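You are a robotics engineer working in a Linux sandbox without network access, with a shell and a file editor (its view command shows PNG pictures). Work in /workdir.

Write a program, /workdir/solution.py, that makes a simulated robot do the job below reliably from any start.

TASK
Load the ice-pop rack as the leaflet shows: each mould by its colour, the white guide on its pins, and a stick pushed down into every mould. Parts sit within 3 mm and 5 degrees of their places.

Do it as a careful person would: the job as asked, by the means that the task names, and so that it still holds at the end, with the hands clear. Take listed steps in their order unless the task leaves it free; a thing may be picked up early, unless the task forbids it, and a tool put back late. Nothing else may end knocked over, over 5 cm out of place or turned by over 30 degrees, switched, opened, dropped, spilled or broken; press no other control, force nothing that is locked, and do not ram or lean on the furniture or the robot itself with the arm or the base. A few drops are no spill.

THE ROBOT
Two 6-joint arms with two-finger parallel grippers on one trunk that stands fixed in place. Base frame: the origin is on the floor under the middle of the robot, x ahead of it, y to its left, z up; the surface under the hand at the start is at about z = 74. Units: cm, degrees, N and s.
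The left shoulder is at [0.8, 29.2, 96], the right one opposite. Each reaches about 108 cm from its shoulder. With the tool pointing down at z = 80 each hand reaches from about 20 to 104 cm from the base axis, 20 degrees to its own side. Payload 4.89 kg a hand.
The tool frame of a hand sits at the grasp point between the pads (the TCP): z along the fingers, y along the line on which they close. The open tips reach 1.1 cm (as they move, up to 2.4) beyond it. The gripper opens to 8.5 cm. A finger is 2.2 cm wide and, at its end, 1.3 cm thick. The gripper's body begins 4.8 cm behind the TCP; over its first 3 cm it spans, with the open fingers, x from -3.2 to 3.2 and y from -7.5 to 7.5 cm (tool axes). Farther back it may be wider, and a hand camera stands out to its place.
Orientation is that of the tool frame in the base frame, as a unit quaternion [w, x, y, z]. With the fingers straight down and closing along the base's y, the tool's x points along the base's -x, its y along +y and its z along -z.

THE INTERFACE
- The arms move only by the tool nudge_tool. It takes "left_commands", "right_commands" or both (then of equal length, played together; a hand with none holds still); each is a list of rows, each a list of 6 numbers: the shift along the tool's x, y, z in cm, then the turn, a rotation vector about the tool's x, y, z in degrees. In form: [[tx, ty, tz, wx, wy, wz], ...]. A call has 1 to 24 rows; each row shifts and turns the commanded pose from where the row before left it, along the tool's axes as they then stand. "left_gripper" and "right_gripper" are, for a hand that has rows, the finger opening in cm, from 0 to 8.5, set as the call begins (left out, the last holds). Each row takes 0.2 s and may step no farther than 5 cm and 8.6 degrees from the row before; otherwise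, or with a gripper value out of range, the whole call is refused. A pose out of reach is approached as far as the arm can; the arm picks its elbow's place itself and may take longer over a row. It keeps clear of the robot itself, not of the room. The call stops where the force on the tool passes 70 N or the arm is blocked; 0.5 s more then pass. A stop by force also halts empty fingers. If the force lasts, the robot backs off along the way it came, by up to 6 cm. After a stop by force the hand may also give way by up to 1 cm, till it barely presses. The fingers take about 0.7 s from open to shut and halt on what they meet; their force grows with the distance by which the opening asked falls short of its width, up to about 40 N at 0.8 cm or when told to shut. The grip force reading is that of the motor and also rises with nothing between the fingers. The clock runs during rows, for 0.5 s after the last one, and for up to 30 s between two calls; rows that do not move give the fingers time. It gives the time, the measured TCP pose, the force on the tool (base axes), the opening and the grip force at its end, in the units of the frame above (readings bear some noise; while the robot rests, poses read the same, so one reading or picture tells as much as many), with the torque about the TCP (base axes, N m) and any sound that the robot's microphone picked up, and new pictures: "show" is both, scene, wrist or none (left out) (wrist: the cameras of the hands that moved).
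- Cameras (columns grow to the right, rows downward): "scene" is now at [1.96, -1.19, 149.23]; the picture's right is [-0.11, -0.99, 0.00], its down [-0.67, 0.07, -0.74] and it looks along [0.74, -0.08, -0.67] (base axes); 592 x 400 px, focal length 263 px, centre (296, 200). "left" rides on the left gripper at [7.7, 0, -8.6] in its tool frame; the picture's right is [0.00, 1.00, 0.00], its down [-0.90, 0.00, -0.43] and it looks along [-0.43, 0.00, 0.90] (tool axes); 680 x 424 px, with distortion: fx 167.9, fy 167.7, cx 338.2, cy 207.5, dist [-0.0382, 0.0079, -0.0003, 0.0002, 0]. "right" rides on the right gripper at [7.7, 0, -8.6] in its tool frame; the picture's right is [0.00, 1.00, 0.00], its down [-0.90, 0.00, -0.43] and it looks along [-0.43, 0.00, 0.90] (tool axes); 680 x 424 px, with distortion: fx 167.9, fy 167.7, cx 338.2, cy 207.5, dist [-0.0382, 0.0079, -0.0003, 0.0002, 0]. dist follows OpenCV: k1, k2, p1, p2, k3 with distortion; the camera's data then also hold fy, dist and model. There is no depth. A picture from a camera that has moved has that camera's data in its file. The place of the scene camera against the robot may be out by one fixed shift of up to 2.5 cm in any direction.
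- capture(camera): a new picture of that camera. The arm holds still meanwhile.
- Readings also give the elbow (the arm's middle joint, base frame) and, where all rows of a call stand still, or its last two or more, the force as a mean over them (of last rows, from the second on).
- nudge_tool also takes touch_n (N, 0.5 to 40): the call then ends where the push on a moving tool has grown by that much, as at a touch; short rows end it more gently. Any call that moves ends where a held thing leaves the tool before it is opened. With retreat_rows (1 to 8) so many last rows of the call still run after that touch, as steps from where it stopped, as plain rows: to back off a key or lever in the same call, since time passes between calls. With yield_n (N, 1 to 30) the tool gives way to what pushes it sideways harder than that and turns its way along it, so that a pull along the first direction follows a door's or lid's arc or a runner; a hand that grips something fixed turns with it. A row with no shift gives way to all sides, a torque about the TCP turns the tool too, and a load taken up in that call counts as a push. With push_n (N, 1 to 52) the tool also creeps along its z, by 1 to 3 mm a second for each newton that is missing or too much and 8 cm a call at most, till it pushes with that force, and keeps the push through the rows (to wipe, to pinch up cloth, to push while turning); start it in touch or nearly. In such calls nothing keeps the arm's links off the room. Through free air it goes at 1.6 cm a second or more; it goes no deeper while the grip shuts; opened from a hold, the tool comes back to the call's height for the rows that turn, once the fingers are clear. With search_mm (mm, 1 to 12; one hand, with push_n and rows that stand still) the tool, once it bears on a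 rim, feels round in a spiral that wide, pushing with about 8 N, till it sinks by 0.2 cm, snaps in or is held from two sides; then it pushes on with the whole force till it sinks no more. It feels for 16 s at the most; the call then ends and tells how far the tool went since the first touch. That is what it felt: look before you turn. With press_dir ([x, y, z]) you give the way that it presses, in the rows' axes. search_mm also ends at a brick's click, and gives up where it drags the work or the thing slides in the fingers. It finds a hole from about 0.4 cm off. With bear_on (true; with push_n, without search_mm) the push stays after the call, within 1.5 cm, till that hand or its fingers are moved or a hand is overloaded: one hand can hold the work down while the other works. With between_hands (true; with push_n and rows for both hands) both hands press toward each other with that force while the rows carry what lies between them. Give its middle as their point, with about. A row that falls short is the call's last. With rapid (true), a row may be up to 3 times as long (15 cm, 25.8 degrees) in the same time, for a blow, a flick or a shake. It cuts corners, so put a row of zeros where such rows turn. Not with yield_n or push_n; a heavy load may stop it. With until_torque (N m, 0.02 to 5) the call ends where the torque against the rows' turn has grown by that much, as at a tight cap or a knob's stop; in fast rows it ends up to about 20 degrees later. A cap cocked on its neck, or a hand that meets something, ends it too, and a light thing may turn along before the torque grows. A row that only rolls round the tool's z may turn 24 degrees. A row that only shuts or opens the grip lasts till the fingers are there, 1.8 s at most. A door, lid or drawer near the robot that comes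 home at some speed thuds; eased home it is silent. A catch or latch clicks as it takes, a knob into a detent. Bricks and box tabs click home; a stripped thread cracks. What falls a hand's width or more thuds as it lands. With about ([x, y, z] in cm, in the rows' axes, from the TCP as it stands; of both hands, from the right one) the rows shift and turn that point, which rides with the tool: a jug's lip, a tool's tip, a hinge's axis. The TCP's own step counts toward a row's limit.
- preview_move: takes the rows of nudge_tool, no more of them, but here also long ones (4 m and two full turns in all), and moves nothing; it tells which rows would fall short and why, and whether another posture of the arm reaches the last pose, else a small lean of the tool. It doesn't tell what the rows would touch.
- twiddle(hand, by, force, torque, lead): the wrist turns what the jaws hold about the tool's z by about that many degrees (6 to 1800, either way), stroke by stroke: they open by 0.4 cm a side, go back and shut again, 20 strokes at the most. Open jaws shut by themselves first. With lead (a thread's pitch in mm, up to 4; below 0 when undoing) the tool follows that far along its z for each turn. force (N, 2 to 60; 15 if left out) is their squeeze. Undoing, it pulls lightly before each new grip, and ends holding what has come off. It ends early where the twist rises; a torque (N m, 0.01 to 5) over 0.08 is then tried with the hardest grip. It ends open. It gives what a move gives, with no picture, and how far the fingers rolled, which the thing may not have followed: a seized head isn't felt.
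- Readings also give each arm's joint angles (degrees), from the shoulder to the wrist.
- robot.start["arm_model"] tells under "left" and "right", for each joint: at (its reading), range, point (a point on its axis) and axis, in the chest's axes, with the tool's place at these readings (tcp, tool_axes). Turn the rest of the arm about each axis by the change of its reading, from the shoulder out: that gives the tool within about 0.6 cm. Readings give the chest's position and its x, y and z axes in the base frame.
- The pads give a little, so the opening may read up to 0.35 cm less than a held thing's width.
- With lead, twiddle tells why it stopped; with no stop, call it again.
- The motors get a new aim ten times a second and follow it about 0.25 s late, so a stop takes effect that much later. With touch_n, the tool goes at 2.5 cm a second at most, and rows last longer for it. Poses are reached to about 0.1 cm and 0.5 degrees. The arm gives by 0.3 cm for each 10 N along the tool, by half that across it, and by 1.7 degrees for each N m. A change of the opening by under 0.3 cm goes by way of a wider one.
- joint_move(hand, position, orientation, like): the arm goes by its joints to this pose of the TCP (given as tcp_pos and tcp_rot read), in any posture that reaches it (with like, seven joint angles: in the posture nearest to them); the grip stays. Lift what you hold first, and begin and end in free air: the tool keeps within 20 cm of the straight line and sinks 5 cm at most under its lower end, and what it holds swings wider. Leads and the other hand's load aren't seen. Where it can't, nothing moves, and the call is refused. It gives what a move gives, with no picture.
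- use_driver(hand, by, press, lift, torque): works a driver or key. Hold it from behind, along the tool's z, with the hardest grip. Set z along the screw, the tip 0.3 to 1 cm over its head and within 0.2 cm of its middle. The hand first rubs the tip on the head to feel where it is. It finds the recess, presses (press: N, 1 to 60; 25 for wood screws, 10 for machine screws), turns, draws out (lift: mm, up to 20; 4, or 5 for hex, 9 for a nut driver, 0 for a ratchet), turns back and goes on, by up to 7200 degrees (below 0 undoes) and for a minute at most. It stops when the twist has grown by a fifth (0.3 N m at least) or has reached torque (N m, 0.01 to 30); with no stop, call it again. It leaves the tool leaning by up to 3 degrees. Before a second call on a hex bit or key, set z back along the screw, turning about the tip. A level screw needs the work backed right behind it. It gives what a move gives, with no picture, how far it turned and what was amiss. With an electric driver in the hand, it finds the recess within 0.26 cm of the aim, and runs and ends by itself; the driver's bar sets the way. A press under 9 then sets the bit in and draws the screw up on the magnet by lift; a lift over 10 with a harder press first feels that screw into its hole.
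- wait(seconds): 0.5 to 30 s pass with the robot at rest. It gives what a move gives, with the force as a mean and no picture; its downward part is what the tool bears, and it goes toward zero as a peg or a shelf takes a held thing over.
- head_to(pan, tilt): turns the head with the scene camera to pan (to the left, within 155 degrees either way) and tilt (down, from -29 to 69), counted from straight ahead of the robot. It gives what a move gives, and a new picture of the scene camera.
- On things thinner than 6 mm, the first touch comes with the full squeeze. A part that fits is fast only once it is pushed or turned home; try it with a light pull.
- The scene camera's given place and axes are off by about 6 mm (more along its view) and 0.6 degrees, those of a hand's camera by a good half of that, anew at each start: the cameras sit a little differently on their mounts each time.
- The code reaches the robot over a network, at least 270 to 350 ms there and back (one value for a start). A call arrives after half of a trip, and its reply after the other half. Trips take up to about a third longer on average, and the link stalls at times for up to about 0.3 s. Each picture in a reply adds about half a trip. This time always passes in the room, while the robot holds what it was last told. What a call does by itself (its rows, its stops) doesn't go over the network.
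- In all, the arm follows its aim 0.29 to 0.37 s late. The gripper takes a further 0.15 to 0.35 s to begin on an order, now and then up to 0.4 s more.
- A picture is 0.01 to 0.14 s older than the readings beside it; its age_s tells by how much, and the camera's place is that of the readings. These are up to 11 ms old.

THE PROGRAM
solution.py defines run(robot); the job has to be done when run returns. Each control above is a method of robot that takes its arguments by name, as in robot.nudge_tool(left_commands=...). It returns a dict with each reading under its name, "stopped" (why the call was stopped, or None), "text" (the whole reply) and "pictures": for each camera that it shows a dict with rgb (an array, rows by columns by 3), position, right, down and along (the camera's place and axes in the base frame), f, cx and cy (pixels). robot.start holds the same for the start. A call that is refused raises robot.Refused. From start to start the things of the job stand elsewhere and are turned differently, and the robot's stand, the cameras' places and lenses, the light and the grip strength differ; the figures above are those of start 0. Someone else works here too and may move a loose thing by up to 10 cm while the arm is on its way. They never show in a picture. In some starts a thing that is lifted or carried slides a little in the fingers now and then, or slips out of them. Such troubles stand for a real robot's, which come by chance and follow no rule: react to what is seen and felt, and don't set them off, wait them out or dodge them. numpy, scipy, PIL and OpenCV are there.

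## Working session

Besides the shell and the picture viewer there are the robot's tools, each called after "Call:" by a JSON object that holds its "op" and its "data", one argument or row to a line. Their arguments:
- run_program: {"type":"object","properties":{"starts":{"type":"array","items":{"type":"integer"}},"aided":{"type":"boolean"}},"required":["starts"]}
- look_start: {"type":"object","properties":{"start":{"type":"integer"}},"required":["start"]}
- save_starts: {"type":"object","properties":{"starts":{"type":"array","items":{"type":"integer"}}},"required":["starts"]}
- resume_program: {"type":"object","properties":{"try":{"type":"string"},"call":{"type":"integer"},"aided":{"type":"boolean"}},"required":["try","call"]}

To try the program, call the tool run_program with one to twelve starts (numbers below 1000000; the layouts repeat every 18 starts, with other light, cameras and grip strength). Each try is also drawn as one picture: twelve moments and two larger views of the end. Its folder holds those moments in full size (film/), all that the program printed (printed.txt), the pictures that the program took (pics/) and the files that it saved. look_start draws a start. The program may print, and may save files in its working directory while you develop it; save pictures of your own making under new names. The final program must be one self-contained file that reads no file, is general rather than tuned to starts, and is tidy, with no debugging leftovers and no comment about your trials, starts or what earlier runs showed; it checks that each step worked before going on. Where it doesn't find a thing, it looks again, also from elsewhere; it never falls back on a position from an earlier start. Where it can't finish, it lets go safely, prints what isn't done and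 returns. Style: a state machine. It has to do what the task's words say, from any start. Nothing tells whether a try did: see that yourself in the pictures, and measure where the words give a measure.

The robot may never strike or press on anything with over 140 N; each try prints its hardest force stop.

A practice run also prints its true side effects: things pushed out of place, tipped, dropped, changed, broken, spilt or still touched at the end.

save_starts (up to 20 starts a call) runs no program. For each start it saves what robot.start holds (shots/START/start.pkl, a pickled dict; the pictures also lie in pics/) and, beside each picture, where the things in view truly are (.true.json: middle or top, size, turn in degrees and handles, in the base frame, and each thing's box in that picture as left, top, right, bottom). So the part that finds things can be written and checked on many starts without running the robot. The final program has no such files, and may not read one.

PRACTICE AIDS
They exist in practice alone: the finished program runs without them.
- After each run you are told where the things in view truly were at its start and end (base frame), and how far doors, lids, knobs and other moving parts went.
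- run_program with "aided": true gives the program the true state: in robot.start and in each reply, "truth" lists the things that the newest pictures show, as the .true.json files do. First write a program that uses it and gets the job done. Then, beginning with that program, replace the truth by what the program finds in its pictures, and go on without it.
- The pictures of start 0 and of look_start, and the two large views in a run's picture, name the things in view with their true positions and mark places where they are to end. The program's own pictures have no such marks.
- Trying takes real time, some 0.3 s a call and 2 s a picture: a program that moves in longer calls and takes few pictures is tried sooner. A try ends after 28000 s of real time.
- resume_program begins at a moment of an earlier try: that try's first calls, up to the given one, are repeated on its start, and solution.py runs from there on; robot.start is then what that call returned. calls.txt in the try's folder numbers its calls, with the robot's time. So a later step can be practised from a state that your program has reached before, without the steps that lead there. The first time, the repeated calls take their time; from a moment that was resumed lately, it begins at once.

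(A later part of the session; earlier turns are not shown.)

```bash
cd /workdir; cat src/36_world.py; cat src/35_sticks.py; cat src/35_fallen.py
```

```text
# ----------------------------------------------------------------------------- the world

WORK_MIDDLE, WORK_RADIUS = (82.0, -10.0), (34.0, 56.0)
SURE = 0.6                # the share of a thing's edges that has to be found
PLAIN = {"mould": 0.9, "stick": 0.48}      # how plainly a thing has to show where it lies
LEAST_SOUGHT = 16         # a view with fewer edge points of a thing tells nothing of it


def mean_hue(views, points, boxes):
    """The hue at some points; washed-out pictures count for little."""
    total = np.zeros(3)
    for view in views:
        colours = view.colours(view.project(points))
        chroma = colours - colours.min(1, keepdims=True)
        weight = view.sees(points, boxes) * view.sharpness(points) * np.where(colours.max(1) < 250, 1, 0.05)
        total += (weight * hsv(colours)[1] ** 2) @ chroma
    return float(hsv(255 * unit(total)[None])[0][0])


class World:
    """Where the things are, kept up to date from pictures."""

    def __init__(self):
        self.rack, self.guide, self.holder, self.tray = (Thing(k) for k in ("rack", "guide", "holder", "tray"))
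        self.moulds = []
        self.sticks = [Thing("stick", upright(x, y, HOLDER_FLOOR, 90), self.holder) for x, y in HOLDER_PLACES]
        self.table = None
        self.missing = {}
        self.columns, self.hues = {}, {}

    def things(self, without=()):
        return [thing for thing in [self.rack, self.guide, self.holder, self.tray] + self.moulds + self.sticks
                if thing.root.local is not None and thing not in without]

    def boxes(self, without=(), extra=()):
        return Boxes([box for thing in self.things(without) for box in thing.boxes()] + list(extra))

    def fit_of(self, thing, pose, slack, rise=0.0, models=EDGES):
        """A fit of a thing that stands on the table or in the tray."""
        edges = models["guide"].at(self.guide.local) if thing is self.guide.carrier else models[thing.kind]
        riders = [other for other in [self.guide] + self.moulds + self.sticks if other.carrier is thing]
        extra = [box for rider in riders for box in rider.boxes(pose @ rider.local)]
        return Fit(edges, pose, (slack, slack, rise, 0, 0, 10 * slack), self.boxes([thing] + riders, extra))

    def confirm(self, thing, pose, views):
        """The pose refined and the share of its edges that the views show, each view by itself."""
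        fits = [self.fit_of(thing, pose, 2.0, rise=0.4) for _ in views]
        for fit, view in zip(fits, views):
            adjust([fit], [view], 2.0 if thing.kind in BLOCKS else 0.8)
        fits = [fit for fit in fits if fit.sought >= LEAST_SOUGHT]
        if not fits:
            return pose, 0.0
        best = max(fits, key=lambda fit: fit.support ** 2 * fit.sought)
        found = best.pose.raised(pose.p[2] - best.pose.p[2])
        return found, np.average([fit.support for fit in fits], weights=[fit.sought ** 2 for fit in fits])

    def find(self, thing, views, middle=WORK_MIDDLE, radius=WORK_RADIUS):
        """Look for a thing that stands upright, round a point; True where it was found."""
        if thing.kind == "stick":
            return self.find_in_slot(thing, views)
        rivals = [other for other in self.things([thing]) if (other.kind in PLAIN) == (thing.kind in PLAIN)]
        taken = Boxes([box for other in rivals for box in other.boxes()])
        kind, foot = ("guide", GUIDE_SEAT) if thing is self.guide.carrier else (thing.kind, 0.0)
        poses = candidates(kind, views, middle, radius, TABLE_Z + foot, 3 + len(rivals))
        poses = [pose.raised(-foot) for pose in poses]
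        return self._accept_upright(thing, [pose for pose in poses if taken.distance(pose([UP]))[0] > 0.8], views)

    def _accept_upright(self, thing, poses, views):
        for pose, support in sorted((self.confirm(thing, self._grounded(thing, pose), views) for pose in poses),
                                    key=lambda found: -found[1]):
            if support > SURE and self._has_flavour(thing, pose, views):
                last = self.missing.get(thing, pose)
                thing.put(min(both_ways(pose), key=lambda way: abs(wrap(way.yaw - last.yaw))))
                return True
        return False

    def _grounded(self, thing, pose):
        """The pose stood upright under its top, on the table or, a mould, in the rack or the tray there."""
        floors = [(self.rack, MOULD_SEAT), (self.tray, TRAY_FLOOR)] if thing.kind == "mould" else []
        top = pose(SIZE[thing.kind][2] * UP)
        floor = max((height for other, height in floors if other.pose
                     and (np.abs(other.pose.inverse()(top)[:2]) < np.array(SIZE[other.kind][:2]) / 2).all()), default=0)
        return upright(*top[:2], TABLE_Z + floor, pose.yaw)

    def clues(self, thing, views, without=()):
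        others = self.things([thing, *without])
        alike = [t for t in others if t.name == thing.name or (thing.flavour == "mamey" and t is self.holder)]
        plain = [t for t in others if t in (self.guide, self.holder, self.tray)]
        boxes = [Boxes([Box(box.pose, box.half + grow) for t in things for box in t.boxes()])
                 for things, grow in ((others, 0), (alike, 0.3), (plain, 0))]
        return [Clue(view, thing.kind, self.hues.get(thing.flavour), *boxes) for view in views]

    def guess(self, thing, views, middle, radius):
        """The likeliest pose, round a point, of a thing that may have fallen."""
        return locate(thing.kind, self.clues(thing, views), self.table, middle, radius)

    def accept(self, thing, pose, views):
        """Take a guessed pose where the views bear it out; True if so."""
        if thing is self.guide:
            fit = Fit(EDGES["guide"], pose, (1, 1, 1, 5, 5, 5), self.boxes([thing]))
            adjust([fit], views, 1.0)
            thing.put(fit.pose if fit.support > 0.45 else None)
        elif pose.lean < 6 and pose.p[2] < TABLE_Z + 1.5 and thing.kind == "mould":
            self._accept_upright(thing, [pose], views)
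        elif not (pose.lean < 12 and thing.kind == "stick" and self.find_in_slot(thing, views, least=0.1)):
            shows, sights = plainness(thing.kind, self.clues(thing, views), pose)
            if shows > PLAIN[thing.kind] and sights > 2.8 and self._can_rest(thing, pose):
                thing.put(self._rested(thing, pose))
        return thing.pose is not None

    def _can_rest(self, thing, pose):
        """Whether a pose lies over this job's part of the table, and neither under it nor in the air."""
        middle, balls = pose([SIZE[thing.kind][2] / 2 * UP]), thing.boxes(pose)[0].balls()
        gaps = np.minimum(self.boxes([thing]).distance(balls[:, :3]), balls[:, 2] - TABLE_Z) - balls[:, 3]
        borne = balls[gaps < 0.9, :3] @ pose.R[:, 2]
        return self.table.is_ours(middle)[0] and middle[0, 2] > TABLE_Z - 0.6 and len(borne) > 0 and np.ptp(borne) > 2.5

    def _rested(self, thing, pose):
        """The pose raised out of the table, and out of a known thing where a little rise does that."""
        corners, boxes = pose(CORNERS[thing.kind]), self.boxes([thing])
        rises = max(0, TABLE_Z - corners[:, 2].min()) + np.arange(0, 0.65, 0.05)
        return pose.raised(next((by for by in rises if boxes.distance(corners + by * UP).min() > -0.05), rises[0]))

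    def find_in_slot(self, stick, views, least=0.4):
        """Look for a stick in the free slots. One in the rack counts as loose, since it hasn't been pushed down."""
        carriers = [carrier for carrier in (self.holder, self.guide.carrier) if carrier and carrier.pose]
        clues = self.clues(stick, views)
        seats = [seat for carrier in carriers for seat in self.seats(stick, carrier)]
        found = [(*plainness("stick", clues, seat.pose), seat) for seat in seats]
        shows, _, seat = max((each for each in found if each[1] > 1), key=lambda each: each[0], default=(0, 0, None))
        if shows > least:
            stick.put(seat.pose, self.holder if seat.carrier is self.holder else None)
        return shows > least

    def sticks_not_seen(self, views):
        """The sticks that the views don't show where they should be."""
        clues = self.clues(self.sticks[0], views, self.sticks)
        return [stick for stick in self.sticks if plainness("stick", clues, stick.pose)[0] < 0.3]

    def _has_flavour(self, thing, pose, views):
        if not thing.flavour:
            return True
        hue = self._hue_of(thing, pose, views)
        return min(self.hues, key=lambda flavour: abs(self.hues[flavour] - hue)) == thing.flavour

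    def _hue_of(self, mould, pose, views):
        return mean_hue(views, pose(oval((3.6, 1.5), TOP["mould"], ANY, 16).points), self.boxes([mould]))

    def find_missing(self, views):
        """Look all over for what hasn't been found yet; True where nothing is missing."""
        for thing in (self.rack, self.guide, self.holder):
            if thing.pose is None:
                self.find(thing, views)
        if len(self.moulds) < len(PLACES):
            for pose in candidates("mould", views, WORK_MIDDLE, WORK_RADIUS, TABLE_Z + TRAY_FLOOR / 2, 14):
                if len(self.moulds) < len(PLACES) and all(np.linalg.norm(pose.p - m.pose.p) > 2 for m in self.moulds):
                    pose, support = self.confirm(Thing("mould"), pose, views)
                    self.moulds += [Thing("mould", pose)] if support > SURE else []
        if self.tray.pose is None:
            self.find(self.tray, views)
        return len(self.moulds) == len(PLACES) and all(t.pose is not None for t in (self.rack, self.guide, self.holder))

    def calibrate(self, views, cameras):
        """Fit the cameras' mounts and all things together; forget what that doesn't bear out."""
        things = [thing for thing in self.things() if thing.carrier is None]
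        for reach in (1.0, 0.7):
            fits = [self.fit_of(t, t.pose, 1.0, rise=0.3 * (t.kind == "mould")) for t in things]
            adjust(fits, views, reach, cameras)
            for thing, fit in zip(things, fits):
                thing.put(fit.pose)
        for thing, fit in zip(things, fits):
            thing.put(fit.pose if fit.support > 0.45 else None)
        self.moulds = [mould for mould in self.moulds if mould.pose is not None]

    def read_colours(self, views):
        """Tell the moulds' and the labels' flavours by the order of their hues."""
        hues = {mould: self._hue_of(mould, mould.pose, views) for mould in self.moulds}
        for rank, mould in enumerate(sorted(hues, key=hues.get)):
            mould.flavour = FLAVOURS_BY_HUE[rank // len(ROWS)]
        self.hues = {f: np.mean([hues[m] for m in hues if m.flavour == f]) for f in FLAVOURS_BY_HUE}
        labels = {x: self.rack.pose(oblong((3.6, 1.1), TOP["rack"], ANY, (6, 2), [(x, -LABEL_Y), (x, LABEL_Y)]).points)
                  for x in COLUMNS}
        boxes = self.boxes([self.rack])
        self.columns = dict(zip(FLAVOURS_BY_HUE, sorted(COLUMNS, key=lambda x: mean_hue(views, labels[x], boxes))))

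    def forget(self, thing):
        self.missing[thing] = thing.pose or self.missing[thing]
        thing.put(None)

    def track(self, thing, view, least=0.5):
        """Refit a thing, or what carries it; None where the view can't tell, else whether it is there."""
        thing = thing.root
        if thing.kind in PLAIN and thing.pose.lean > 1:
            shows, sights = plainness(thing.kind, self.clues(thing, [view]), thing.pose)
            return shows > 0 if sights > 0.4 else None
        if thing.kind not in EDGES:
            return None
        fit = self.fit_of(thing, thing.pose, 0.5, models=CLOSE_EDGES)
        adjust([fit], [view], 0.6)
        if fit.sought < max(LEAST_SOUGHT, len(fit.edges.points) / 4):
            return None
        if fit.support > least:
            thing.put(fit.pose)
        return bool(fit.support > least)

    def track_held(self, thing, view, grasp):
        """Refit a mould or the guide between the pads, where it may slide and swing."""
        across = np.abs(grasp.tool.R[:, 1]) > 0.7
        spread, pivot = np.r_[np.where(across, 0.1, 0.5), np.where(across, 4.0, 0.7)], grasp.grip * UP

        def best(pose, shifts, turns):
            fits = [Fit(HELD_EDGES[thing.kind], pose.varied(np.r_[shift, angles], pivot), spread, pivot=pivot)
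                    for shift in shifts for angles in turns]
            for each in fits:
                adjust([each], [view], 0.3, rounds=3)
            return max(fits, key=lambda each: each.support * each.sought ** 0.3)

        still = [np.zeros(3)]
        slides = [a * np.cross(across, UP) - b * UP
                  for a in np.linspace(-0.8, 0.8, 5) for b in np.linspace(-0.8, 2.4, 9)]
        swings = [a * across for a in range(-21, 22, 3)] + [a * UP for a in range(-8, 9, 2)]
        fit = other = best(thing.pose, still, still)
        for shifts, turns in ((slides, still), (still, swings), (slides, still)):
            if other.support < 0.88:
                other = best(thing.pose if other.support < 0.4 else other.pose, shifts, turns)
                explains_as_much = fit.support < 0.6 or other.support * other.sought > 0.9 * fit.support * fit.sought
                fit = other if other.support > fit.support + 0.06 and explains_as_much else fit
        if fit.support > 0.55:
            thing.put(fit.pose, thing.carrier)
        return fit.support > 0.55

    def track_tip(self, stick, view, grasp):
        """Refit a stick between the pads by its tip: a shift across the pads, a swing along them."""
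        pose, across = stick.pose, np.abs(grasp.tool.R[:, 1]).round()
        offset = tip_offset(view, pose, across)
        if offset is not None:
            offset, sight_line = pose.R.T @ offset, pose.inverse()(view.eye.p)
            shift = offset - sight_line * offset[2] / sight_line[2]
            swing = np.degrees(np.cross(shift * (1 - across), UP)) / grasp.grip
            stick.put(pose.varied(np.r_[shift * across, swing], grasp.grip * UP), stick.carrier)
        return offset is not None

    def stands(self, thing, view):
        """Whether a thing that was just put down is upright in its place; None where the view can't tell."""
        if thing.kind == "stick":
            return None
        fit = Fit(CLOSE_EDGES[thing.kind], thing.pose, (0.5, 0.5, 0.5, 2, 2, 3), self.boxes([thing]))
        adjust([fit], [view], 0.6)
        if fit.sought < LEAST_SOUGHT:
            return None
        return bool(fit.support > 0.5 and (np.abs(fit.change[:3]) < (0.7, 0.7, 1.2)).all())

    # ---- the job

    def seats(self, thing, carrier):
        """The free places for a thing in the rack or the holder, the farthest first."""
        if thing is self.guide:
            return [Thing("place", upright(0, 0, GUIDE_SEAT, 0), carrier)]
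        height, kin = (MOULD_SEAT, self.moulds) if thing.kind == "mould" else (STICK_SEAT, self.sticks)
        places, height = (HOLDER_PLACES, HOLDER_FLOOR) if carrier is self.holder else (PLACES, height)
        taken = [other.local.p for other in kin if other.carrier is carrier]
        seats = [Thing("place", upright(x, y, height, 90), carrier) for x, y in places
                 if all(np.linalg.norm(p[:2] - (x, y)) > 2 for p in taken)
                 and (thing.kind == "stick" or x == self.columns[thing.flavour])]
        loose = Boxes([box for other in self.things([thing]) if other.kind in PLAIN and other.carrier is None
                       for box in other.boxes()])
        room = np.add(SIZE[thing.kind], 4 * UP)
        seats = [seat for seat in seats
                 if loose.distance(block(seat.pose, room).balls()[:, :3]).min() > room[1] / 2 + 0.2]
        return sorted(seats, key=lambda seat: (-seat.local.p[1] * carrier.pose.R[0, 1], seat.pose.p[1]))

    def steps_left(self):
        """The leaflet's steps, each with the things that aren't in the rack yet."""
        steps = [[m for m in self.moulds if m.flavour in step] for step in LEAFLET_STEPS] + [[self.guide], self.sticks]
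        steps = [[thing for thing in step if thing.carrier is not self.rack] for step in steps]
        return [step for step in steps if step]

# -------------------------------------------------------------------------------- sticks

def tip_offset(view, pose, pad_axis):
    """How far the tip of a held stick shows from where its pose has it, across the line of sight.

    The tip has to stand against the bare white of the guide. None where it doesn't show.
    """
    width, step = np.abs(pad_axis) @ SIZE["stick"], 0.04
    radius = (sum(SIZE["stick"][:2]) - width) / 2
    sight_line = unit(pose(radius * UP) - view.eye.p)
    side = pose.R @ pad_axis
    side = unit(side - sight_line * (side @ sight_line))
    up = np.cross(sight_line, side)
    up *= np.sign(up @ pose.R[:, 2])
    ups, sides = np.arange(-2.0, 2.4, step), np.arange(-1.6, 1.6 + step / 2, step)
    pixels = view.project(pose(radius * UP) + (ups[:, None, None] - radius) * up + sides[:, None] * side)
    darkness = -np.log(view.colours(pixels)[..., 2] + 20)
    band, flank = max(3, round(width / step)), round((width / 2 + 0.25) / step)
    middle, beside = (ndimage.uniform_filter1d(darkness, size, axis=1) for size in (band, 4))
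    ridge = middle - np.maximum(np.roll(beside, flank, 1), np.roll(beside, -flank, 1))
    total = np.cumsum(ridge * view.clear(pixels), 0)
    body, first, before, beyond = ((np.roll(total, -n, 0) - total) / n for n in (22, 8, -8, -12))
    near = (np.abs(ups) < 1.45)[:, None] & (np.abs(sides) < 0.5)
    score = (np.minimum(body, body - beyond) + (first - before) / 2) * near
    i, j = np.unravel_index(score.argmax(), score.shape)
    return (ups[i] + step / 2) * up + sides[j] * side if score[i, j] > 0.15 else None

# --------------------------------------------------------------- things that lie anyhow

def likeness(kind, flavour_hue, rgb, no_table):
    """For each pixel, from -1 to 1: how much it looks like that kind of thing.

    Colours are judged against the table's wood, from which a stick differs only by being paler.
    """
    image = cv2.GaussianBlur(np.float32(rgb), (0, 0), 0.7)
    hue, saturation, value = hsv(image)
    glaring = value > 0.97
    wood = wood_mask(image, ~glaring)
    wood_hue, wood_saturation = (np.median(x[wood]) for x in (hue, saturation)) if wood.any() else (33, 0.47)
    vivid = saturation / wood_saturation
    if kind == "mould":
        off = np.abs(wrap(hue - flavour_hue)) - 60 * np.maximum(0, 0.4 - value) - 10 * glaring
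        margins = [(14 - off) / 4, (vivid - np.where(np.abs(hue - wood_hue - 2) < 10, 1.4, 0.6)) / 0.15]
    elif kind == "stick":
        margins = [(np.where(no_table, 1.4, 0.92) - vivid) / 0.15, (vivid - np.where(glaring, 0.22, 0.38)) / 0.15,
                   (hue - wood_hue + np.where(no_table, 7, 4)) / 4, (66 - hue) / 4]
    else:
        margins = [(0.22 - saturation) / 0.05, (value - 0.45) / 0.1]
    return cv2.morphologyEx(np.float32(np.clip(np.min(margins, 0), -1, 1)), cv2.MORPH_OPEN, np.ones((3, 3)))


class Clue:
    """What a view tells of a sought thing. Known things hide it; their outlines and lookalikes tell nothing."""

    def __init__(self, view, kind, flavour_hue, known, alike, plain):
        self.view, self.eye = view, view.eye
        rays = view.camera.rays() @ self.eye.R.T

        def range_image(boxes):
            ranges = np.float32(boxes.ranges(self.eye.p, rays.reshape(-1, 3))).reshape(rays.shape[:2])
            return cv2.resize(ranges, view.camera.size, interpolation=cv2.INTER_NEAREST)

        known, alike, plain = map(range_image, (known, alike, plain))
        like = likeness(kind, flavour_hue, view.rgb, plain < FAR)
        outlines = cv2.morphologyEx(np.uint8(plain < FAR), cv2.MORPH_GRADIENT, np.ones((7, 7))) > 0
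        explained = (alike < np.minimum(known + 0.1, FAR)) | (outlines & (kind == "stick"))
        self.like, self.ranges = np.where(explained, np.minimum(like, 0), like), np.where(view.blind, 0, known + 0.4)
        _, saturation, value = hsv(view.rgb)
        self.white = np.clip(np.minimum((0.42 - saturation) / 0.15, (value - 0.5) / 0.15), -1, 1)

    def read(self, points, white=False):
        """The likeness or the whiteness at points, nought where they are hidden, and which of them aren't."""
        local = self.eye.inverse()(points)
        pixels = self.view.camera.pixels(local)
        seen = np.linalg.norm(local, axis=-1) < remap(self.ranges, pixels, cv2.INTER_NEAREST)
        return seen * remap(self.white if white else self.like, pixels, cv2.INTER_LINEAR), seen


CORNERS = {kind: block(Pose(), SIZE[kind]).lattice(2) for kind in ("stick", "guide")}
CORNERS["mould"] = (oval(MOULD_FOOT, 0, ANY, 16, power=4) + oval(SIZE["mould"], RIM_FOOT, ANY, 16, power=4)).points
RIM_BAND = oval(SIZE["mould"], 9.32, ANY, 20, power=4)


def contour(corners, eyes, count=40):
    """For each eye, evenly spread points on a convex thing's outline, and their outward sides."""
    ahead = unit(eyes)
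    across = unit(np.cross(ahead, (0.5, 0.9, 0.1)))
    plane = np.stack([across, np.cross(ahead, across)], 2)
    flat = corners @ plane / (np.linalg.norm(eyes, axis=1)[:, None] - ahead @ corners.T)[..., None]
    bearings = np.linspace(0, 2 * np.pi, 25)
    hull = corners[(flat @ [np.cos(bearings), np.sin(bearings)]).argmax(1)]
    sides = np.diff(hull, axis=1)
    lengths = np.linalg.norm(sides @ plane, axis=2)
    ends = lengths.cumsum(1)
    spots = ends[:, -1:] * (np.arange(count) + 0.5) / count
    index = np.arange(len(eyes))[:, None], (spots[..., None] > ends[:, None]).sum(2)
    points = hull[:, 1:][index] - sides[index] * ((ends[index] - spots) / lengths[index])[..., None]
    return points, unit(np.cross(sides[index], eyes[:, None] - points))


def evidence(kind, clues, middles, axes):
    """For each clue and pose: how much of the thing's outline shows there, and how much of it should."""
    half, shown, seen = SIZE[kind][2] / 2 * UP, [], []
    for clue in clues:
        eyes = ((clue.eye.p - middles)[:, None] @ axes)[:, 0]
        points, outward = contour(CORNERS[kind] - half, eyes)
        probes = [points - 0.25 * outward, points + 0.25 * outward, points * (0.4, 0.4, 0.8)]
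        probes = [middles[:, None] + probe @ axes.transpose(0, 2, 1) for probe in probes]
        (inner, visible), (outer, _), (core, _) = map(clue.read, probes)
        shown.append((0.65 * inner + (0.35 * core - 0.6 * outer) * visible).mean(1))
        seen.append(visible.mean(1))
        if kind == "mould":
            rim = clue.read(middles[:, None] + (RIM_BAND.points - half) @ axes.transpose(0, 2, 1), white=True)[0]
            shown[-1] += 0.4 * (rim * (unit(eyes - half) @ RIM_BAND.outward.T > 0.2)).mean(1)
    return np.array(shown), np.array(seen)


def merit(kind, clues, middles, axes):
    """The evidence, less that of the best clue, which alone tells no depth; lying flat is likelier."""
    shown = evidence(kind, clues, middles, axes)[0]
    askew = np.sqrt(np.maximum(1 - np.abs(axes[:, 2]).max(1), 0))
    return shown.sum(0) - 0.7 * shown.max(0) - 0.15 * len(clues) * np.minimum(askew, 0.2)


def climb(kind, clues, middles, axes, rng):
    """Improve poses by random steps, dropping the poorer ones on the way; gives the best one."""
    size = np.array(SIZE[kind])
    spread = np.r_[0.3 + size / 12, [1.5 / np.delete(size, k).max() for k in range(3)]]
    for left in np.geomspace(len(middles), 1, 30).round().astype(int):
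        count = 400 // len(middles)
        steps = rng.normal(size=(len(middles), count, 6)) * spread * 0.03 ** rng.random((len(middles), count, 1))
        steps *= (rng.random(steps.shape) < 0.6) & (np.arange(count) > 0)[:, None]
        tried = ((middles[:, None] + steps[..., :3] @ axes.transpose(0, 2, 1)).reshape(-1, 3),
                 axes.repeat(count, 0) @ Rotation.from_rotvec(steps[..., 3:].reshape(-1, 3)).as_matrix())
        merits = merit(kind, clues, *tried).reshape(-1, count)
        kept = np.argsort(-merits.max(1))[:left]
        middles, axes = (each[kept * count + merits[kept].argmax(1)] for each in tried)
    return middles[0], axes[0]


def laid(headings, leans, rolls):
    return Rotation.from_euler("ZYZ", np.c_[headings, leans, rolls], degrees=True).as_matrix()


def locate(kind, clues, table, middle, radius):
    """The pose over the table, near a point, in which the clues show a thing best."""
    rng, (cell, count) = np.random.default_rng(0), (0.35, 30000) if kind == "stick" else (0.8, 6000)
    grid = Grid(np.subtract(middle[:2], radius), np.add(middle[:2], radius), cell)
    points = np.array([grid.points(TABLE_Z + z) for z in np.arange(0.1, 18, cell)])
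    likely = sum(clue.read(points)[0] for clue in clues) / len(clues) * table.is_ours(points[0])
    weights = np.maximum(likely, 1e-3).ravel() ** 3.0
    middles = points.reshape(-1, 3)[rng.choice(weights.size, count, p=weights / weights.sum())]
    leans = np.where(rng.random(count) < 0.5, rng.choice((0, 90), count), rng.uniform(0, 180, count))
    axes = laid(rng.uniform(0, 360, count), leans, rng.choice((0, 90, 90), count))
    best = np.argsort(-merit(kind, clues, middles, axes))[:60]
    middle, axes = climb(kind, clues, middles[best], axes[best], rng)
    heading = math.degrees(math.atan2(axes[1, 2], axes[0, 2]))
    others = np.array(list(itertools.product((heading, heading + 180), (45, 70, 90, 120), (0, 90))))
    axes = np.vstack([[axes, axes @ turn([180, 0, 0])], laid(*others.T)])
    middle, axes = climb(kind, clues, np.tile(middle, (len(axes), 1)), axes, rng)
    if kind != "mould" and axes[2, 2] < 0:
        axes = axes @ turn([180, 0, 0])
    if kind == "stick" and axes[2, 2] < 0.9:
        axes = axes @ turn_z(-math.degrees(math.atan2(axes[2, 0], axes[2, 1])))
    return Pose(middle, axes) @ Pose(-SIZE[kind][2] / 2 * UP)


def plainness(kind, clues, pose):
    """How plainly the clues show a thing at a pose (1.6 at the most), and how many full sights of it they give."""
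    shown, seen = evidence(kind, clues, pose(SIZE[kind][2] / 2 * UP)[None], pose.R[None])
    return float(shown.sum() / (seen.sum() + 0.05)), float(seen.sum())
```

```bash
cd /workdir; cat src/40_plan.py
```

```text
# ------------------------------------------------------------------------------ planning

LOOK_HEIGHT = 19.0        # the least of an empty hand that looks round
STRANGER_HEIGHT = 19.0    # assumed for whatever stands on the table and is not of this job
RELAY_COST = 4.0          # of setting a thing down on the way, to take it anew
RECKLESS_COST = 30.0      # a way to a thing that is astray isn't taken from here on
BLAME_COST = 2.5          # of a grasp like one that has failed on the same thing
LIFT_OFF = 1.2            # a thing is lifted so far before it goes anywhere
BARE_X = 6.3              # where the guide is bare, between its handle and its outer slots


@dataclass
class Hold:
    """A family of grasps: one for each hand, side, tilt and twist."""
    grip: float           # the point between the pads, above the thing's foot
    back: float           # the tool's origin behind that point
    cost: float = 0.0
    tilts: tuple = tuple(range(-55, 56, 5))
    twists: tuple = (0,)
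    low: bool = False     # for a thing that lies: back is the height of the pads' lowest corner over its middle


@dataclass
class Handling:
    """How a kind of thing is held and carried."""
    holds: tuple
    play: float           # the open fingers' room
    sideways: float       # the cost of closing along the longer side
    look: float           # the hand's height over its grip for the last look
    carry: float          # the foot's height above the table
    hover: float          # the foot's height over its entry for the last look
    touch: float          # N
    weight: float         # N


FAR_TILTS = tuple(side * tilt for side in (-1, 1) for tilt in np.arange(30, 51, 2.5))
PRESS_TILTS = (-30, -15, 15, 30, 45, 60)
LOW_TILTS = tuple(side * tilt for side in (-1, 1) for tilt in (*range(40, 80, 5), *range(80, 141, 10)))


def low_holds(back, grips):
    return tuple(Hold(grip, back, 1.5 * rank, LOW_TILTS, low=True) for rank, grip in enumerate(grips))


HANDLING = {
    "mould": Handling((Hold(9.1, 0.5), *low_holds(-0.8, (8.4, 6.8, 4.5, 2.0))),
                      play=1.3, sideways=4, look=6.0, carry=13.4, hover=1.2, touch=4.0, weight=1.0),
    "guide": Handling((Hold(2.4, 1.1, twists=(0, -8, 8, -16, 16)), Hold(2.6, 1.6, 1.5, FAR_TILTS, range(-24, 25, 8))),
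                      play=2.0, sideways=-3, look=7.0, carry=13.4, hover=1.2, touch=5.0, weight=2.0),
    "stick": Handling((Hold(10.4, 1.6), *low_holds(0.3, (10.4, 8.9, 7.3, 5.7))),
                      play=1.3, sideways=5, look=5.5, carry=16.8, hover=2.2, touch=3.0, weight=0.0),
}
ENTRIES = {"mould": SIZE["rack"][2], "guide": PIN_TOP, "stick": GUIDE_SEAT + SIZE["guide"][2]}


def way_up(pose):
    """Along a thing that may stand in a hole, else straight up."""
    return pose.R[:, 2] if pose.lean < STANDING else UP


def exit_path(way, aside, step):
    """Shifts that lead out of a tight place: a little way up, aside, and on up."""
    level = np.linspace(np.zeros(3), aside, 1 + math.ceil(np.linalg.norm(aside) / step))
    return LIFT_OFF * way + np.vstack([level, aside + np.arange(step, 10, step)[:, None] * way])


@dataclass
class Grasp:
    """A hold on a thing: tool is the tool's pose in the thing's frame, carry its height on the way.

    aside is the level shift that takes the thing out from under another, before it is lifted.
    """
    hand: str
    tool: Pose
    grip: float
    width: float
    opening: float
    carry: float
    low: bool
    cost: float
    aside: tuple = (0, 0, 0)

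    def on(self, pose):
        return pose @ self.tool

    def way(self, pose):
        """The way in and out, between the pads."""
        way, across = way_up(pose), self.on(pose).R[:, 1]
        return unit(way - across * (way @ across))

    def over(self, pose):
        tool, way = self.on(pose), self.way(pose)
        return tool.shifted(way * max(self.carry - tool.p[2], 2) / max(way[2], 0.5))

    def resembles(self, other):
        return self.hand == other.hand and np.linalg.norm(rotvec_of(self.tool.R.T @ other.tool.R)) < 12


@dataclass
class Transfer:
    """A thing's way to a place in the rack or on the table; it slides the last bit if let go short."""
    thing: Thing
    grasp: Grasp
    goal: Thing
    cost: float
    short: float = 0.0
    tries: int = 0

    def tool_for(self, height, offset=(0, 0)):
        """The tool's pose that has the held thing over its goal, its foot at that height."""
        over = (self.goal.pose @ Pose((*offset, 0))).raised(height - self.seat + self.short)
        return over @ self.thing.local.inverse()

    @property
    def seat(self):
        """The height of the thing's foot above the table where it is let go."""
        return self.goal.pose.p[2] - TABLE_Z + self.short

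    @property
    def entry(self):
        """The height at which the foot meets something if it is off its aim."""
        return ENTRIES[self.thing.kind] if self.goal.carrier else self.seat

    @property
    def ends_lying(self):
        return self.goal.carrier is None and (self.thing.kind == "stick" or self.goal.pose.lean > STANDING)


@functools.cache
def grasps_of(kind):
    """Every way to hold a thing with the pads on two of its sides."""
    size, how, grasps = HANDLE if kind == "guide" else SIZE[kind], HANDLING[kind], []
    for hold in how.holds:
        for hand, yaw, tilt, twist in itertools.product(HANDS, (0, 90, 180, 270), hold.tilts, hold.twists):
            lengthwise = yaw % 180 != 0
            width, axes = size[0] if lengthwise else size[1], tool_axes(yaw + twist, tilt)
            if hold.low:
                inward = unit(axes[:, 2] * [1, 1, 0])
                corner = axes @ (np.sign(axes[:, 0] @ inward) * FINGER_WIDTH / 2, 0, finger_reach(width))
                offset, cost = corner + hold.back * inward, abs(abs(tilt) - 50) / 12
            else:
                offset, cost = hold.back * axes[:, 2], (tilt / 20) ** 2 + 0.03 * abs(tilt) + abs(twist) / 6
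                cost += lengthwise * how.sideways - min(how.sideways, 0)
            tool, cost = Pose(hold.grip * UP - offset, axes), cost + hold.cost + 0.04 * max(0, -tilt)
            if lengthwise or not (twist or (hold.low and kind == "stick")):
                carry = TABLE_Z + how.carry + tool.p[2]
                grasps.append(Grasp(hand, tool, hold.grip, width, width + how.play, carry, hold.low, cost))
    return grasps


class Space:
    """The room as the arms have to know it."""

    def __init__(self, arms, table, boxes):
        self.arms, self.table, self.boxes = arms, table, boxes

    def gaps(self, balls):
        """The least distances of the balls from known things, the wall and strange things."""
        centres, radii = balls[:, :3], balls[:, 3]
        heights = centres[:, 2] - radii - TABLE_Z
        low = heights < STRANGER_HEIGHT + 3
        known = wall = strange = np.inf
        if low.any():
            known = min((self.boxes.distance(centres[low]) - radii[low]).min(), heights.min())
        if self.table:
            wall = (centres[:, 1] - radii).min() - self.table.wall
        if self.table and low.any():
            beside = self.table.from_strangers(centres[low]) - radii[low]
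            strange = np.maximum(beside, heights[low] - STRANGER_HEIGHT).min()
        return known, wall, strange

    def check(self, hand, pose, opening, least=0.1):
        """The cost of a hand's pose and its joint angles; the cost is infinite where it can't be."""
        solution = self.arms[hand].solve(pose)
        if solution is None:
            return np.inf, None
        angles, links = solution
        balls = hand_balls(opening)
        known, wall, strange = self.gaps(np.c_[pose(balls[:, :3]), balls[:, 3]])
        arm_known, arm_wall, arm_strange = self.gaps(links)
        known, wall, strange = min(known, arm_known - 0.3), min(wall, arm_wall), min(strange, arm_strange)
        if known < least or wall < 0.5:
            return np.inf, angles
        cost = 3 * max(0, 0.7 - known) + 2 * max(0, 2.0 - wall) + 2 * max(0, 1.5 - strange)
        cramped = max(0, 26 - angles[2]) / 5 + max(0, abs(angles[4] - 90) - 55) / 4 + max(0, abs(angles[5]) - 150) / 20
        return cost + cramped, angles

    def visit_cost(self, grasp, pose):
        """The cost of coming down with that grasp to a thing at that pose."""
        tool, over = grasp.on(pose), grasp.over(pose)
        if self.arms[grasp.hand].solve(over) is None:
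            return np.inf
        cost, low = self.check(grasp.hand, tool, grasp.opening)
        if not np.isfinite(cost):
            return cost
        cost = max(cost, self.check(grasp.hand, tool, grasp.width)[0])
        extra, high = self.check(grasp.hand, over, grasp.opening)
        return np.inf if abs(high[5] - low[5]) > 90 else cost + extra / 2

    def picks(self, kind, pose, limit=np.inf, blamed=()):
        """The grasps that can take a thing from its pose, with their costs, the cheapest first."""
        picks = [(g.cost + self.visit_cost(g, pose) + BLAME_COST * sum(map(g.resembles, blamed)), g)
                 for g in grasps_of(kind) if g.cost < limit and (pose.lean > ASKEW or not g.low)]
        if pose.lean > ASKEW:
            asides = self.asides(kind, pose)
            picks = [self.thread(cost, grasp, pose, asides) for cost, grasp in picks if cost < limit]
        return sorted((pick for pick in picks if pick[0] < limit), key=lambda pick: pick[0])

    def asides(self, kind, pose):
        """The shortest level shifts after which a thing can be lifted without catching on anything over it."""
        balls = block(pose, SIZE[kind]).balls()
        resting = self.boxes.gaps(balls, np.zeros((1, 3)))
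        least = np.where(resting < -0.3, -FAR, np.minimum(resting - 0.15, 0.5))

        def frees(aside):
            return (self.boxes.gaps(balls, exit_path(way_up(pose), aside, 0.5)) >= least).all()

        if frees(np.zeros(3)):
            return [(0, 0, 0)]
        shifts = (tuple(by * turn_z(heading)[:, 0]) for by in (1.5, 3, 5, 7.5, 10) for heading in range(0, 360, 30))
        return list(itertools.islice(filter(frees, shifts), 8))

    def thread(self, cost, grasp, pose, asides):
        """The pick with its ways in and out checked: the latter by the first of the asides that the hand can take."""
        tool, way = grasp.on(pose), grasp.way(pose)

        def clearance(opening, aside):
            balls = hand_balls(opening)
            balls = np.c_[tool(balls[:, :3]), balls[:, 3]]
            low = balls[:, 2] - balls[:, 3] < TABLE_Z + LOOK_HEIGHT - 3
            return self.boxes.gaps(balls[low], exit_path(way, aside, 1.2)).min() if low.any() else np.inf

        way_in = clearance(grasp.opening, np.zeros(3))
        for aside in asides if way_in > 0.2 else ():
            least, extra = way_in, 0
            if any(aside):
                least = min(way_in, clearance(grasp.width, aside))
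                extra = np.linalg.norm(aside) / 4 + self.visit_cost(grasp, pose.shifted(LIFT_OFF * way + aside)) / 2
            if least > 0.2 and np.isfinite(extra):
                return cost + extra + 3 * max(0, 0.7 - least), replace(grasp, aside=aside)
        return np.inf, grasp

    def presses(self, thing, blamed):
        """Like picks, for the shut fingers that press on a thing from above to drag it."""
        pose, size, picks = thing.pose, SIZE[thing.kind], []
        rise = np.abs(pose.R[2, :2]) @ size[:2] / 2 + 0.3
        grips = np.linspace(1.2, size[2] - 1.2, 5)
        for hand, grip, yaw, tilt in itertools.product(HANDS, grips, range(0, 360, 20), PRESS_TILTS):
            axes, corner = tool_axes(yaw, tilt), (np.sign(tilt) * FINGER_WIDTH / 2, 0, finger_reach(0))
            tool = Pose(pose(grip * UP) + rise * UP - axes @ corner, axes)
            cost = abs(tilt) / 25 + abs(grip - size[2] / 2) / 3 + abs(wrap(yaw)) / 180
            grasp = Grasp(hand, pose.inverse() @ tool, grip, 0, 0, TABLE_Z + LOOK_HEIGHT + 2, True, cost)
            picks.append((cost + self.visit_cost(grasp, pose) + BLAME_COST * sum(map(grasp.resembles, blamed)), grasp))
        return sorted((pick for pick in picks if np.isfinite(pick[0])), key=lambda pick: pick[0])[:60]

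    def floor(self, points):
        """The height of the table, or of the known thing on it, under each point."""
        eye = points[0] + FAR / 2 * UP
        rays = unit(points - eye)
        return np.maximum(eye[2] + self.boxes.ranges(eye, rays) * rays[:, 2], TABLE_Z)

    def slides(self, thing):
        """Where a thing that lies can be dragged to without meeting anything or falling, the nearest first."""
        balls, middle = thing.boxes()[0].balls(), thing.pose([SIZE[thing.kind][2] / 2 * UP])

        def margins(shift):
            centres = balls[:, :3] + shift
            return np.array([(self.boxes.distance(centres + 0.5 * UP) - balls[:, 3]).min(),
                             self.table.from_edges(centres).min() - 3,
                             self.table.from_strangers(centres).min() - 3,
                             self.floor(middle + shift)[0] - self.floor(middle)[0] + 1])

        least, shifts = np.minimum(margins(0) - 0.1, (0.3, 0, 0, 0)), []
        for heading in range(0, 360, 30):
            way = [length * turn_z(heading) @ unit(thing.pose.R[:, 2] * [1, 1, 0]) for length in range(1, 17)]
            shifts += list(itertools.takewhile(lambda shift: (margins(shift) >= least).all(), way))[3::4]
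        return [Thing("place", thing.pose.shifted(shift)) for shift in sorted(shifts, key=np.linalg.norm)]

    def beds(self, thing):
        """Level places where a thing can be laid, with the same side up as now, the handiest first."""
        size, side, beds = SIZE[thing.kind], int(np.abs(thing.pose.R[2, :2]).argmax()), []
        points = Grid((52, -56), (100, 44), 3.0).points(TABLE_Z).reshape(-1, 3)
        points = sorted(points, key=lambda point: min(math.dist(point, arm.base) for arm in self.arms.values()))
        for axes in laid(np.arange(0, 360, 45), [90] * 8, [90 * side] * 8):
            flat, found = Pose(size[side] / 2 * UP, axes) @ Pose(-size[2] / 2 * UP), []
            under = Box(block(flat, size).pose, np.array(size) / 2 + 1.2).lattice(5)
            for point in points:
                if len(found) < 6 and all(math.dist(point[:2], other[:2]) > 10 for other in found):
                    floor = self.floor(under + point)
                    if (np.ptp(floor) < 0.7 and self.table.from_edges(under + point).min() > 2
                            and self.table.from_strangers(under + point).min() > 2):
                        found.append(np.r_[point[:2], floor.max()])
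            beds += [Thing("place", flat.shifted(point)) for point in found]
        return beds

    def best_transfer(self, thing, picks, goals, limit=np.inf):
        """The cheapest of the picks that can also set the thing down at a goal; of seats, best the first."""
        best = None
        extras = [1.5 * rank if goal.carrier else RELAY_COST * (1 + (goal.pose.lean > STANDING))
                  for rank, goal in enumerate(goals)]
        for (cost, grasp), (extra, goal) in itertools.product(picks, zip(extras, goals)):
            shorts = (0, 2, 4) if grasp.low and thing.kind == "stick" and goal.carrier else (0,)
            for local, short in itertools.product(both_ways(goal.local), shorts) if cost + extra < limit else ():
                place = replace(goal, local=local)
                total = cost + extra + 1.5 * short + abs(grasp.on(place.pose).yaw) / 180
                total += self.visit_cost(grasp, place.pose.raised(short))
                if total < limit and not grasp.width:
                    total += self.check(grasp.hand, grasp.on(between(thing.pose, place.pose, 0.5)), 0)[0]
                if total < limit:
                    best, limit = Transfer(thing, grasp, place, total, short), total
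        return best

    def free_spots(self, kind, count=24):
        """Places on the bare table where a thing has room to stand, well apart, the handiest first."""
        points = Grid((50, -60), (106, 40), 2.0).points(TABLE_Z).reshape(-1, 3)
        spots, yaw = [], 90 if kind == "guide" else 0
        outline = oblong(SIZE[kind], 1, ANY, (9, 5), span=1).at(upright(0, 0, 0, yaw)).points
        for point in points[np.argsort(np.linalg.norm(points[:, :2] - (75, -10), axis=1))]:
            rim = np.vstack([outline + point, point + UP])
            if (len(spots) < count and all(np.linalg.norm(point - spot.pose.p) > 5 for spot in spots)
                    and self.table.from_edges(rim).min() > 2.5 and self.table.from_strangers(rim).min() > 3
                    and self.boxes.distance(rim).min() > 2.0):
                spots.append(Thing("place", upright(*point, yaw)))
        return spots

    def best_relay(self, thing, picks, stops, later, goals, limit=np.inf):
        """The first leg of the cheapest way over one of the stops; later is the space of the second."""
        best = None
        for stop in stops:
            first = self.best_transfer(thing, picks, [stop], limit)
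            left = limit - first.cost if first else 0
            second = later.best_transfer(thing, later.picks(thing.kind, stop.pose, left), goals, left)
            if second:
                limit = first.cost + second.cost
                best = replace(first, cost=limit)
        return best

    def vantage(self, target, hands=HANDS, yaw=0, distance=22):
        """The hand and pose from which a hand camera sees the target best, or None."""
        best, lowest = None, np.inf
        for hand, swing, tilt, slant, extra in itertools.product(
                hands, (0, -20, 20, -40, 40), (0, 15, 30, 45), (5, -10, 22), (0, 6, 14)):
            cost = abs(swing) / 15 + tilt / 15 + abs(slant - 5) / 15 + extra / 4
            axes = tool_axes(yaw + swing, tilt)
            pose = Pose(target - axes @ (CAMERA_AT + (distance + extra) * turn([0, -slant, 0])[:, 2]), axes)
            if cost < lowest and pose.p[2] > TABLE_Z + LOOK_HEIGHT:
                cost += self.check(hand, pose, FULL_OPENING, least=1.5)[0]
                if cost < lowest:
                    best, lowest = (hand, pose), cost
        return best

    def route(self, hand, start, end, balls):
        """Poses that lead the hand, with its balls, from start to end through free air, or None."""
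        base = self.arms[hand].base
        routes = [[start, end]]
        for inward, lift in ((0, 4), (8, 0), (0, 8), (8, 5), (18, 3), (28, 8)):
            shift = [lift * UP + inward * unit((base - p.p) * [1, 1, 0]) for p in (start, end)]
            away = np.array([0, inward / 2 if hand == "right" else 0, 0])
            routes.append([start, start.shifted(shift[0] + away), end.shifted(shift[1] + away), end])
        best, lowest = None, np.inf
        for rank, corners in enumerate(routes):
            for rounds in (0, -1, 1):
                poses = []
                for k, (a, b) in enumerate(zip(corners, corners[1:])):
                    poses += glide(a, b, rounds=rounds if k == len(corners) // 2 - 1 else 0)
                cost = rank + self._route_cost(hand, [start] + poses, balls)
                if cost < lowest:
                    best, lowest = poses, cost
                if np.isfinite(cost):
                    break
            if lowest <= rank + 1:
                break
        return best

    def _route_cost(self, hand, poses, balls):
        poses = poses[:1] + [p for a, b in zip(poses, poses[1:]) for p in (between(a, b, 0.5), b)]
        solutions = [self.arms[hand].solve(p, least_bend=9) for p in poses]
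        if any(s is None for s in solutions[1:]):
            return np.inf
        if np.abs(np.diff([s[0][5] for s in solutions if s is not None])).max(initial=0) > 90:
            return np.inf
        gaps = np.array([self.gaps(np.vstack([np.c_[p(balls[:, :3]), balls[:, 3]], s[1]]))
                         for p, s in zip(poses, solutions) if s is not None])
        allowed = np.min([gaps[0] - 0.2, np.maximum(gaps[-1] - 0.2, (0, 0.3, -FAR)), (0.9, 1.5, 1.5)], 0)
        short = np.maximum(allowed - gaps.min(0), 0)
        return np.inf if short[:2].any() else 3 * short[2]


def between(start, end, share, rounds=0):
    """A pose on the way. The turn is split into one about the vertical and the rest, so that
    an upright load stays upright."""
    swing = wrap(end.yaw - start.yaw) + 360 * rounds
    rest = rotvec_of((turn_z(swing) @ start.R).T @ end.R)
    return Pose(start.p + share * (end.p - start.p), turn_z(share * swing) @ start.R @ turn(share * rest))


def glide(start, end, step=4.6, rounds=0):
    """Poses, one for each row, from start to end with a soft start and stop."""
    angle = 100 * np.linalg.norm(rotvec_of(start.R.T @ between(start, end, 0.01, rounds).R))
    work = max(np.linalg.norm(end.p - start.p) / step, angle / 7.4)
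    weights = np.ones(math.ceil(work + 1) if work > 0.5 else 1)
    weights[[0, -1]] = 0.5
    return [between(start, end, share, rounds) for share in np.cumsum(weights) / weights.sum()]


class Planner:
    """Chooses what to move next, and how."""

    def __init__(self, world, arms):
        self.world, self.arms = world, arms
        self.blamed = collections.defaultdict(list)

    def space(self, without=(), extra=()):
        return Space(self.arms, self.world.table, self.world.boxes(without, extra))

    def blame(self, transfer):
        self.blamed[transfer.thing].append(transfer.grasp)

    def stops(self, thing):
        """Where a thing can be stood on the table."""
        return self.space([thing]).free_spots(thing.kind)

    def plan(self, steps):
        """The next transfer: of a thing that is astray if there is a way, else in the leaflet's order."""
        kind = steps[0][0].kind
        steps = [[thing for thing in step if thing.pose] for step in steps if step[0].kind == kind]
        astray = [thing for thing in steps[0] if thing.pose.lean > ASKEW and kind != "guide"]
        transfer = self.early_transfer() if kind == "mould" else None
        for thing in astray:
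            transfer = transfer or self.rescue(thing)
        for step in steps:
            transfer = transfer or self.next_transfer([thing for thing in step if thing not in astray])
        return transfer

    def next_transfer(self, things, limit=np.inf):
        """The best way on for one of the things: straight into the rack, or first stood on the table."""
        best = None
        for relayed, thing in itertools.product((False, True), things):
            if limit < (RELAY_COST + 2 if relayed else 1) or (relayed and thing.kind == "stick"):
                continue
            space, seats = self.space([thing]), self.world.seats(thing, self.world.rack)
            picks = space.picks(thing.kind, thing.pose, limit, self.blamed[thing])
            way = (space.best_relay(thing, picks, self.stops(thing), space, seats, limit) if relayed
                   else space.best_transfer(thing, picks, seats, limit))
            best, limit = (way, way.cost) if way else (best, limit)
        return best

    def rescue(self, thing):
        """The best way on for a thing that is astray. Either end of a stick that lies may become its top."""
        best, limit, chosen = None, RECKLESS_COST, thing.pose
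        flipped = thing.pose @ Pose(SIZE[thing.kind][2] * UP, turn([180, 0, 0]))
        ends = [chosen, flipped] if thing.kind == "stick" and chosen.lean > STANDING else [chosen]
        for way, end in itertools.product(("carry", "lay", "drag"), ends):
            thing.put(end)
            if way == "carry":
                transfer = self.next_transfer([thing], limit)
            else:
                transfer = self.shift(thing, way == "drag", limit) if limit > 2 * RELAY_COST + 2 else None
            if transfer:
                best, limit, chosen = transfer, transfer.cost, end
        thing.put(chosen)
        return best

    def shift(self, thing, dragged, limit):
        """A way to drag a thing that lies, or to lay it down, where it can be taken well."""
        space, blamed = self.space([thing]), self.blamed[thing]
        goals = self.world.seats(thing, self.world.rack) + (self.stops(thing)[:12] if thing.kind == "mould" else [])
        beds = space.beds(thing)
        if dragged:
            presses = space.presses(thing, blamed)
            return space.best_relay(thing, presses, space.slides(thing), space, goals + beds[::3], limit)
        return space.best_relay(thing, space.picks(thing.kind, thing.pose, limit, blamed), beds, space, goals, limit)

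    def early_transfer(self):
        """Where the loaded rack would bar the arm from the guide, a move of it to a better spot."""
        world, guide = self.world, self.world.guide
        loaded = [block(world.rack.pose @ upright(x, y, MOULD_SEAT, 90), SIZE["mould"]) for x, y in PLACES]
        later, now = self.space([guide] + world.moulds, loaded), self.space([guide])
        if guide.pose is None or later.picks("guide", guide.pose):
            return None
        picks = now.picks("guide", guide.pose, blamed=self.blamed[guide])
        return now.best_relay(guide, picks, self.stops(guide), later, world.seats(guide, world.rack))

    def way_back(self, transfer):
        """A way to set down a thing that is held, or None."""
        thing = transfer.thing
        return self.space([thing]).best_transfer(thing, [(0, transfer.grasp)], self.stops(thing))

    def lookout(self, transfer):
        """Where a thing is carried to: over its goal or, a stick, to where it has bare white behind its tip."""
        thing, grasp, rack = transfer.thing, transfer.grasp, self.world.rack
        tool = transfer.tool_for(HANDLING[thing.kind].carry)
        if thing.kind != "stick" or transfer.goal.carrier is not rack:
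            return tool
        eye, tip, space = tool(CAMERA_AT), tool(thing.local.p), self.space([thing])
        behind = eye + (tip - eye) * (eye[2] - TABLE_Z - transfer.entry) / (eye[2] - tip[2])
        poses = [tool.shifted(rack.pose((x, 0, transfer.entry)) - behind) for x in (-BARE_X, BARE_X)]
        costs = [space.check(grasp.hand, pose, grasp.width)[0] + math.dist(pose.p, tool.p) / 5 for pose in poses]
        return poses[np.argmin(costs)] if np.isfinite(min(costs)) else tool
```

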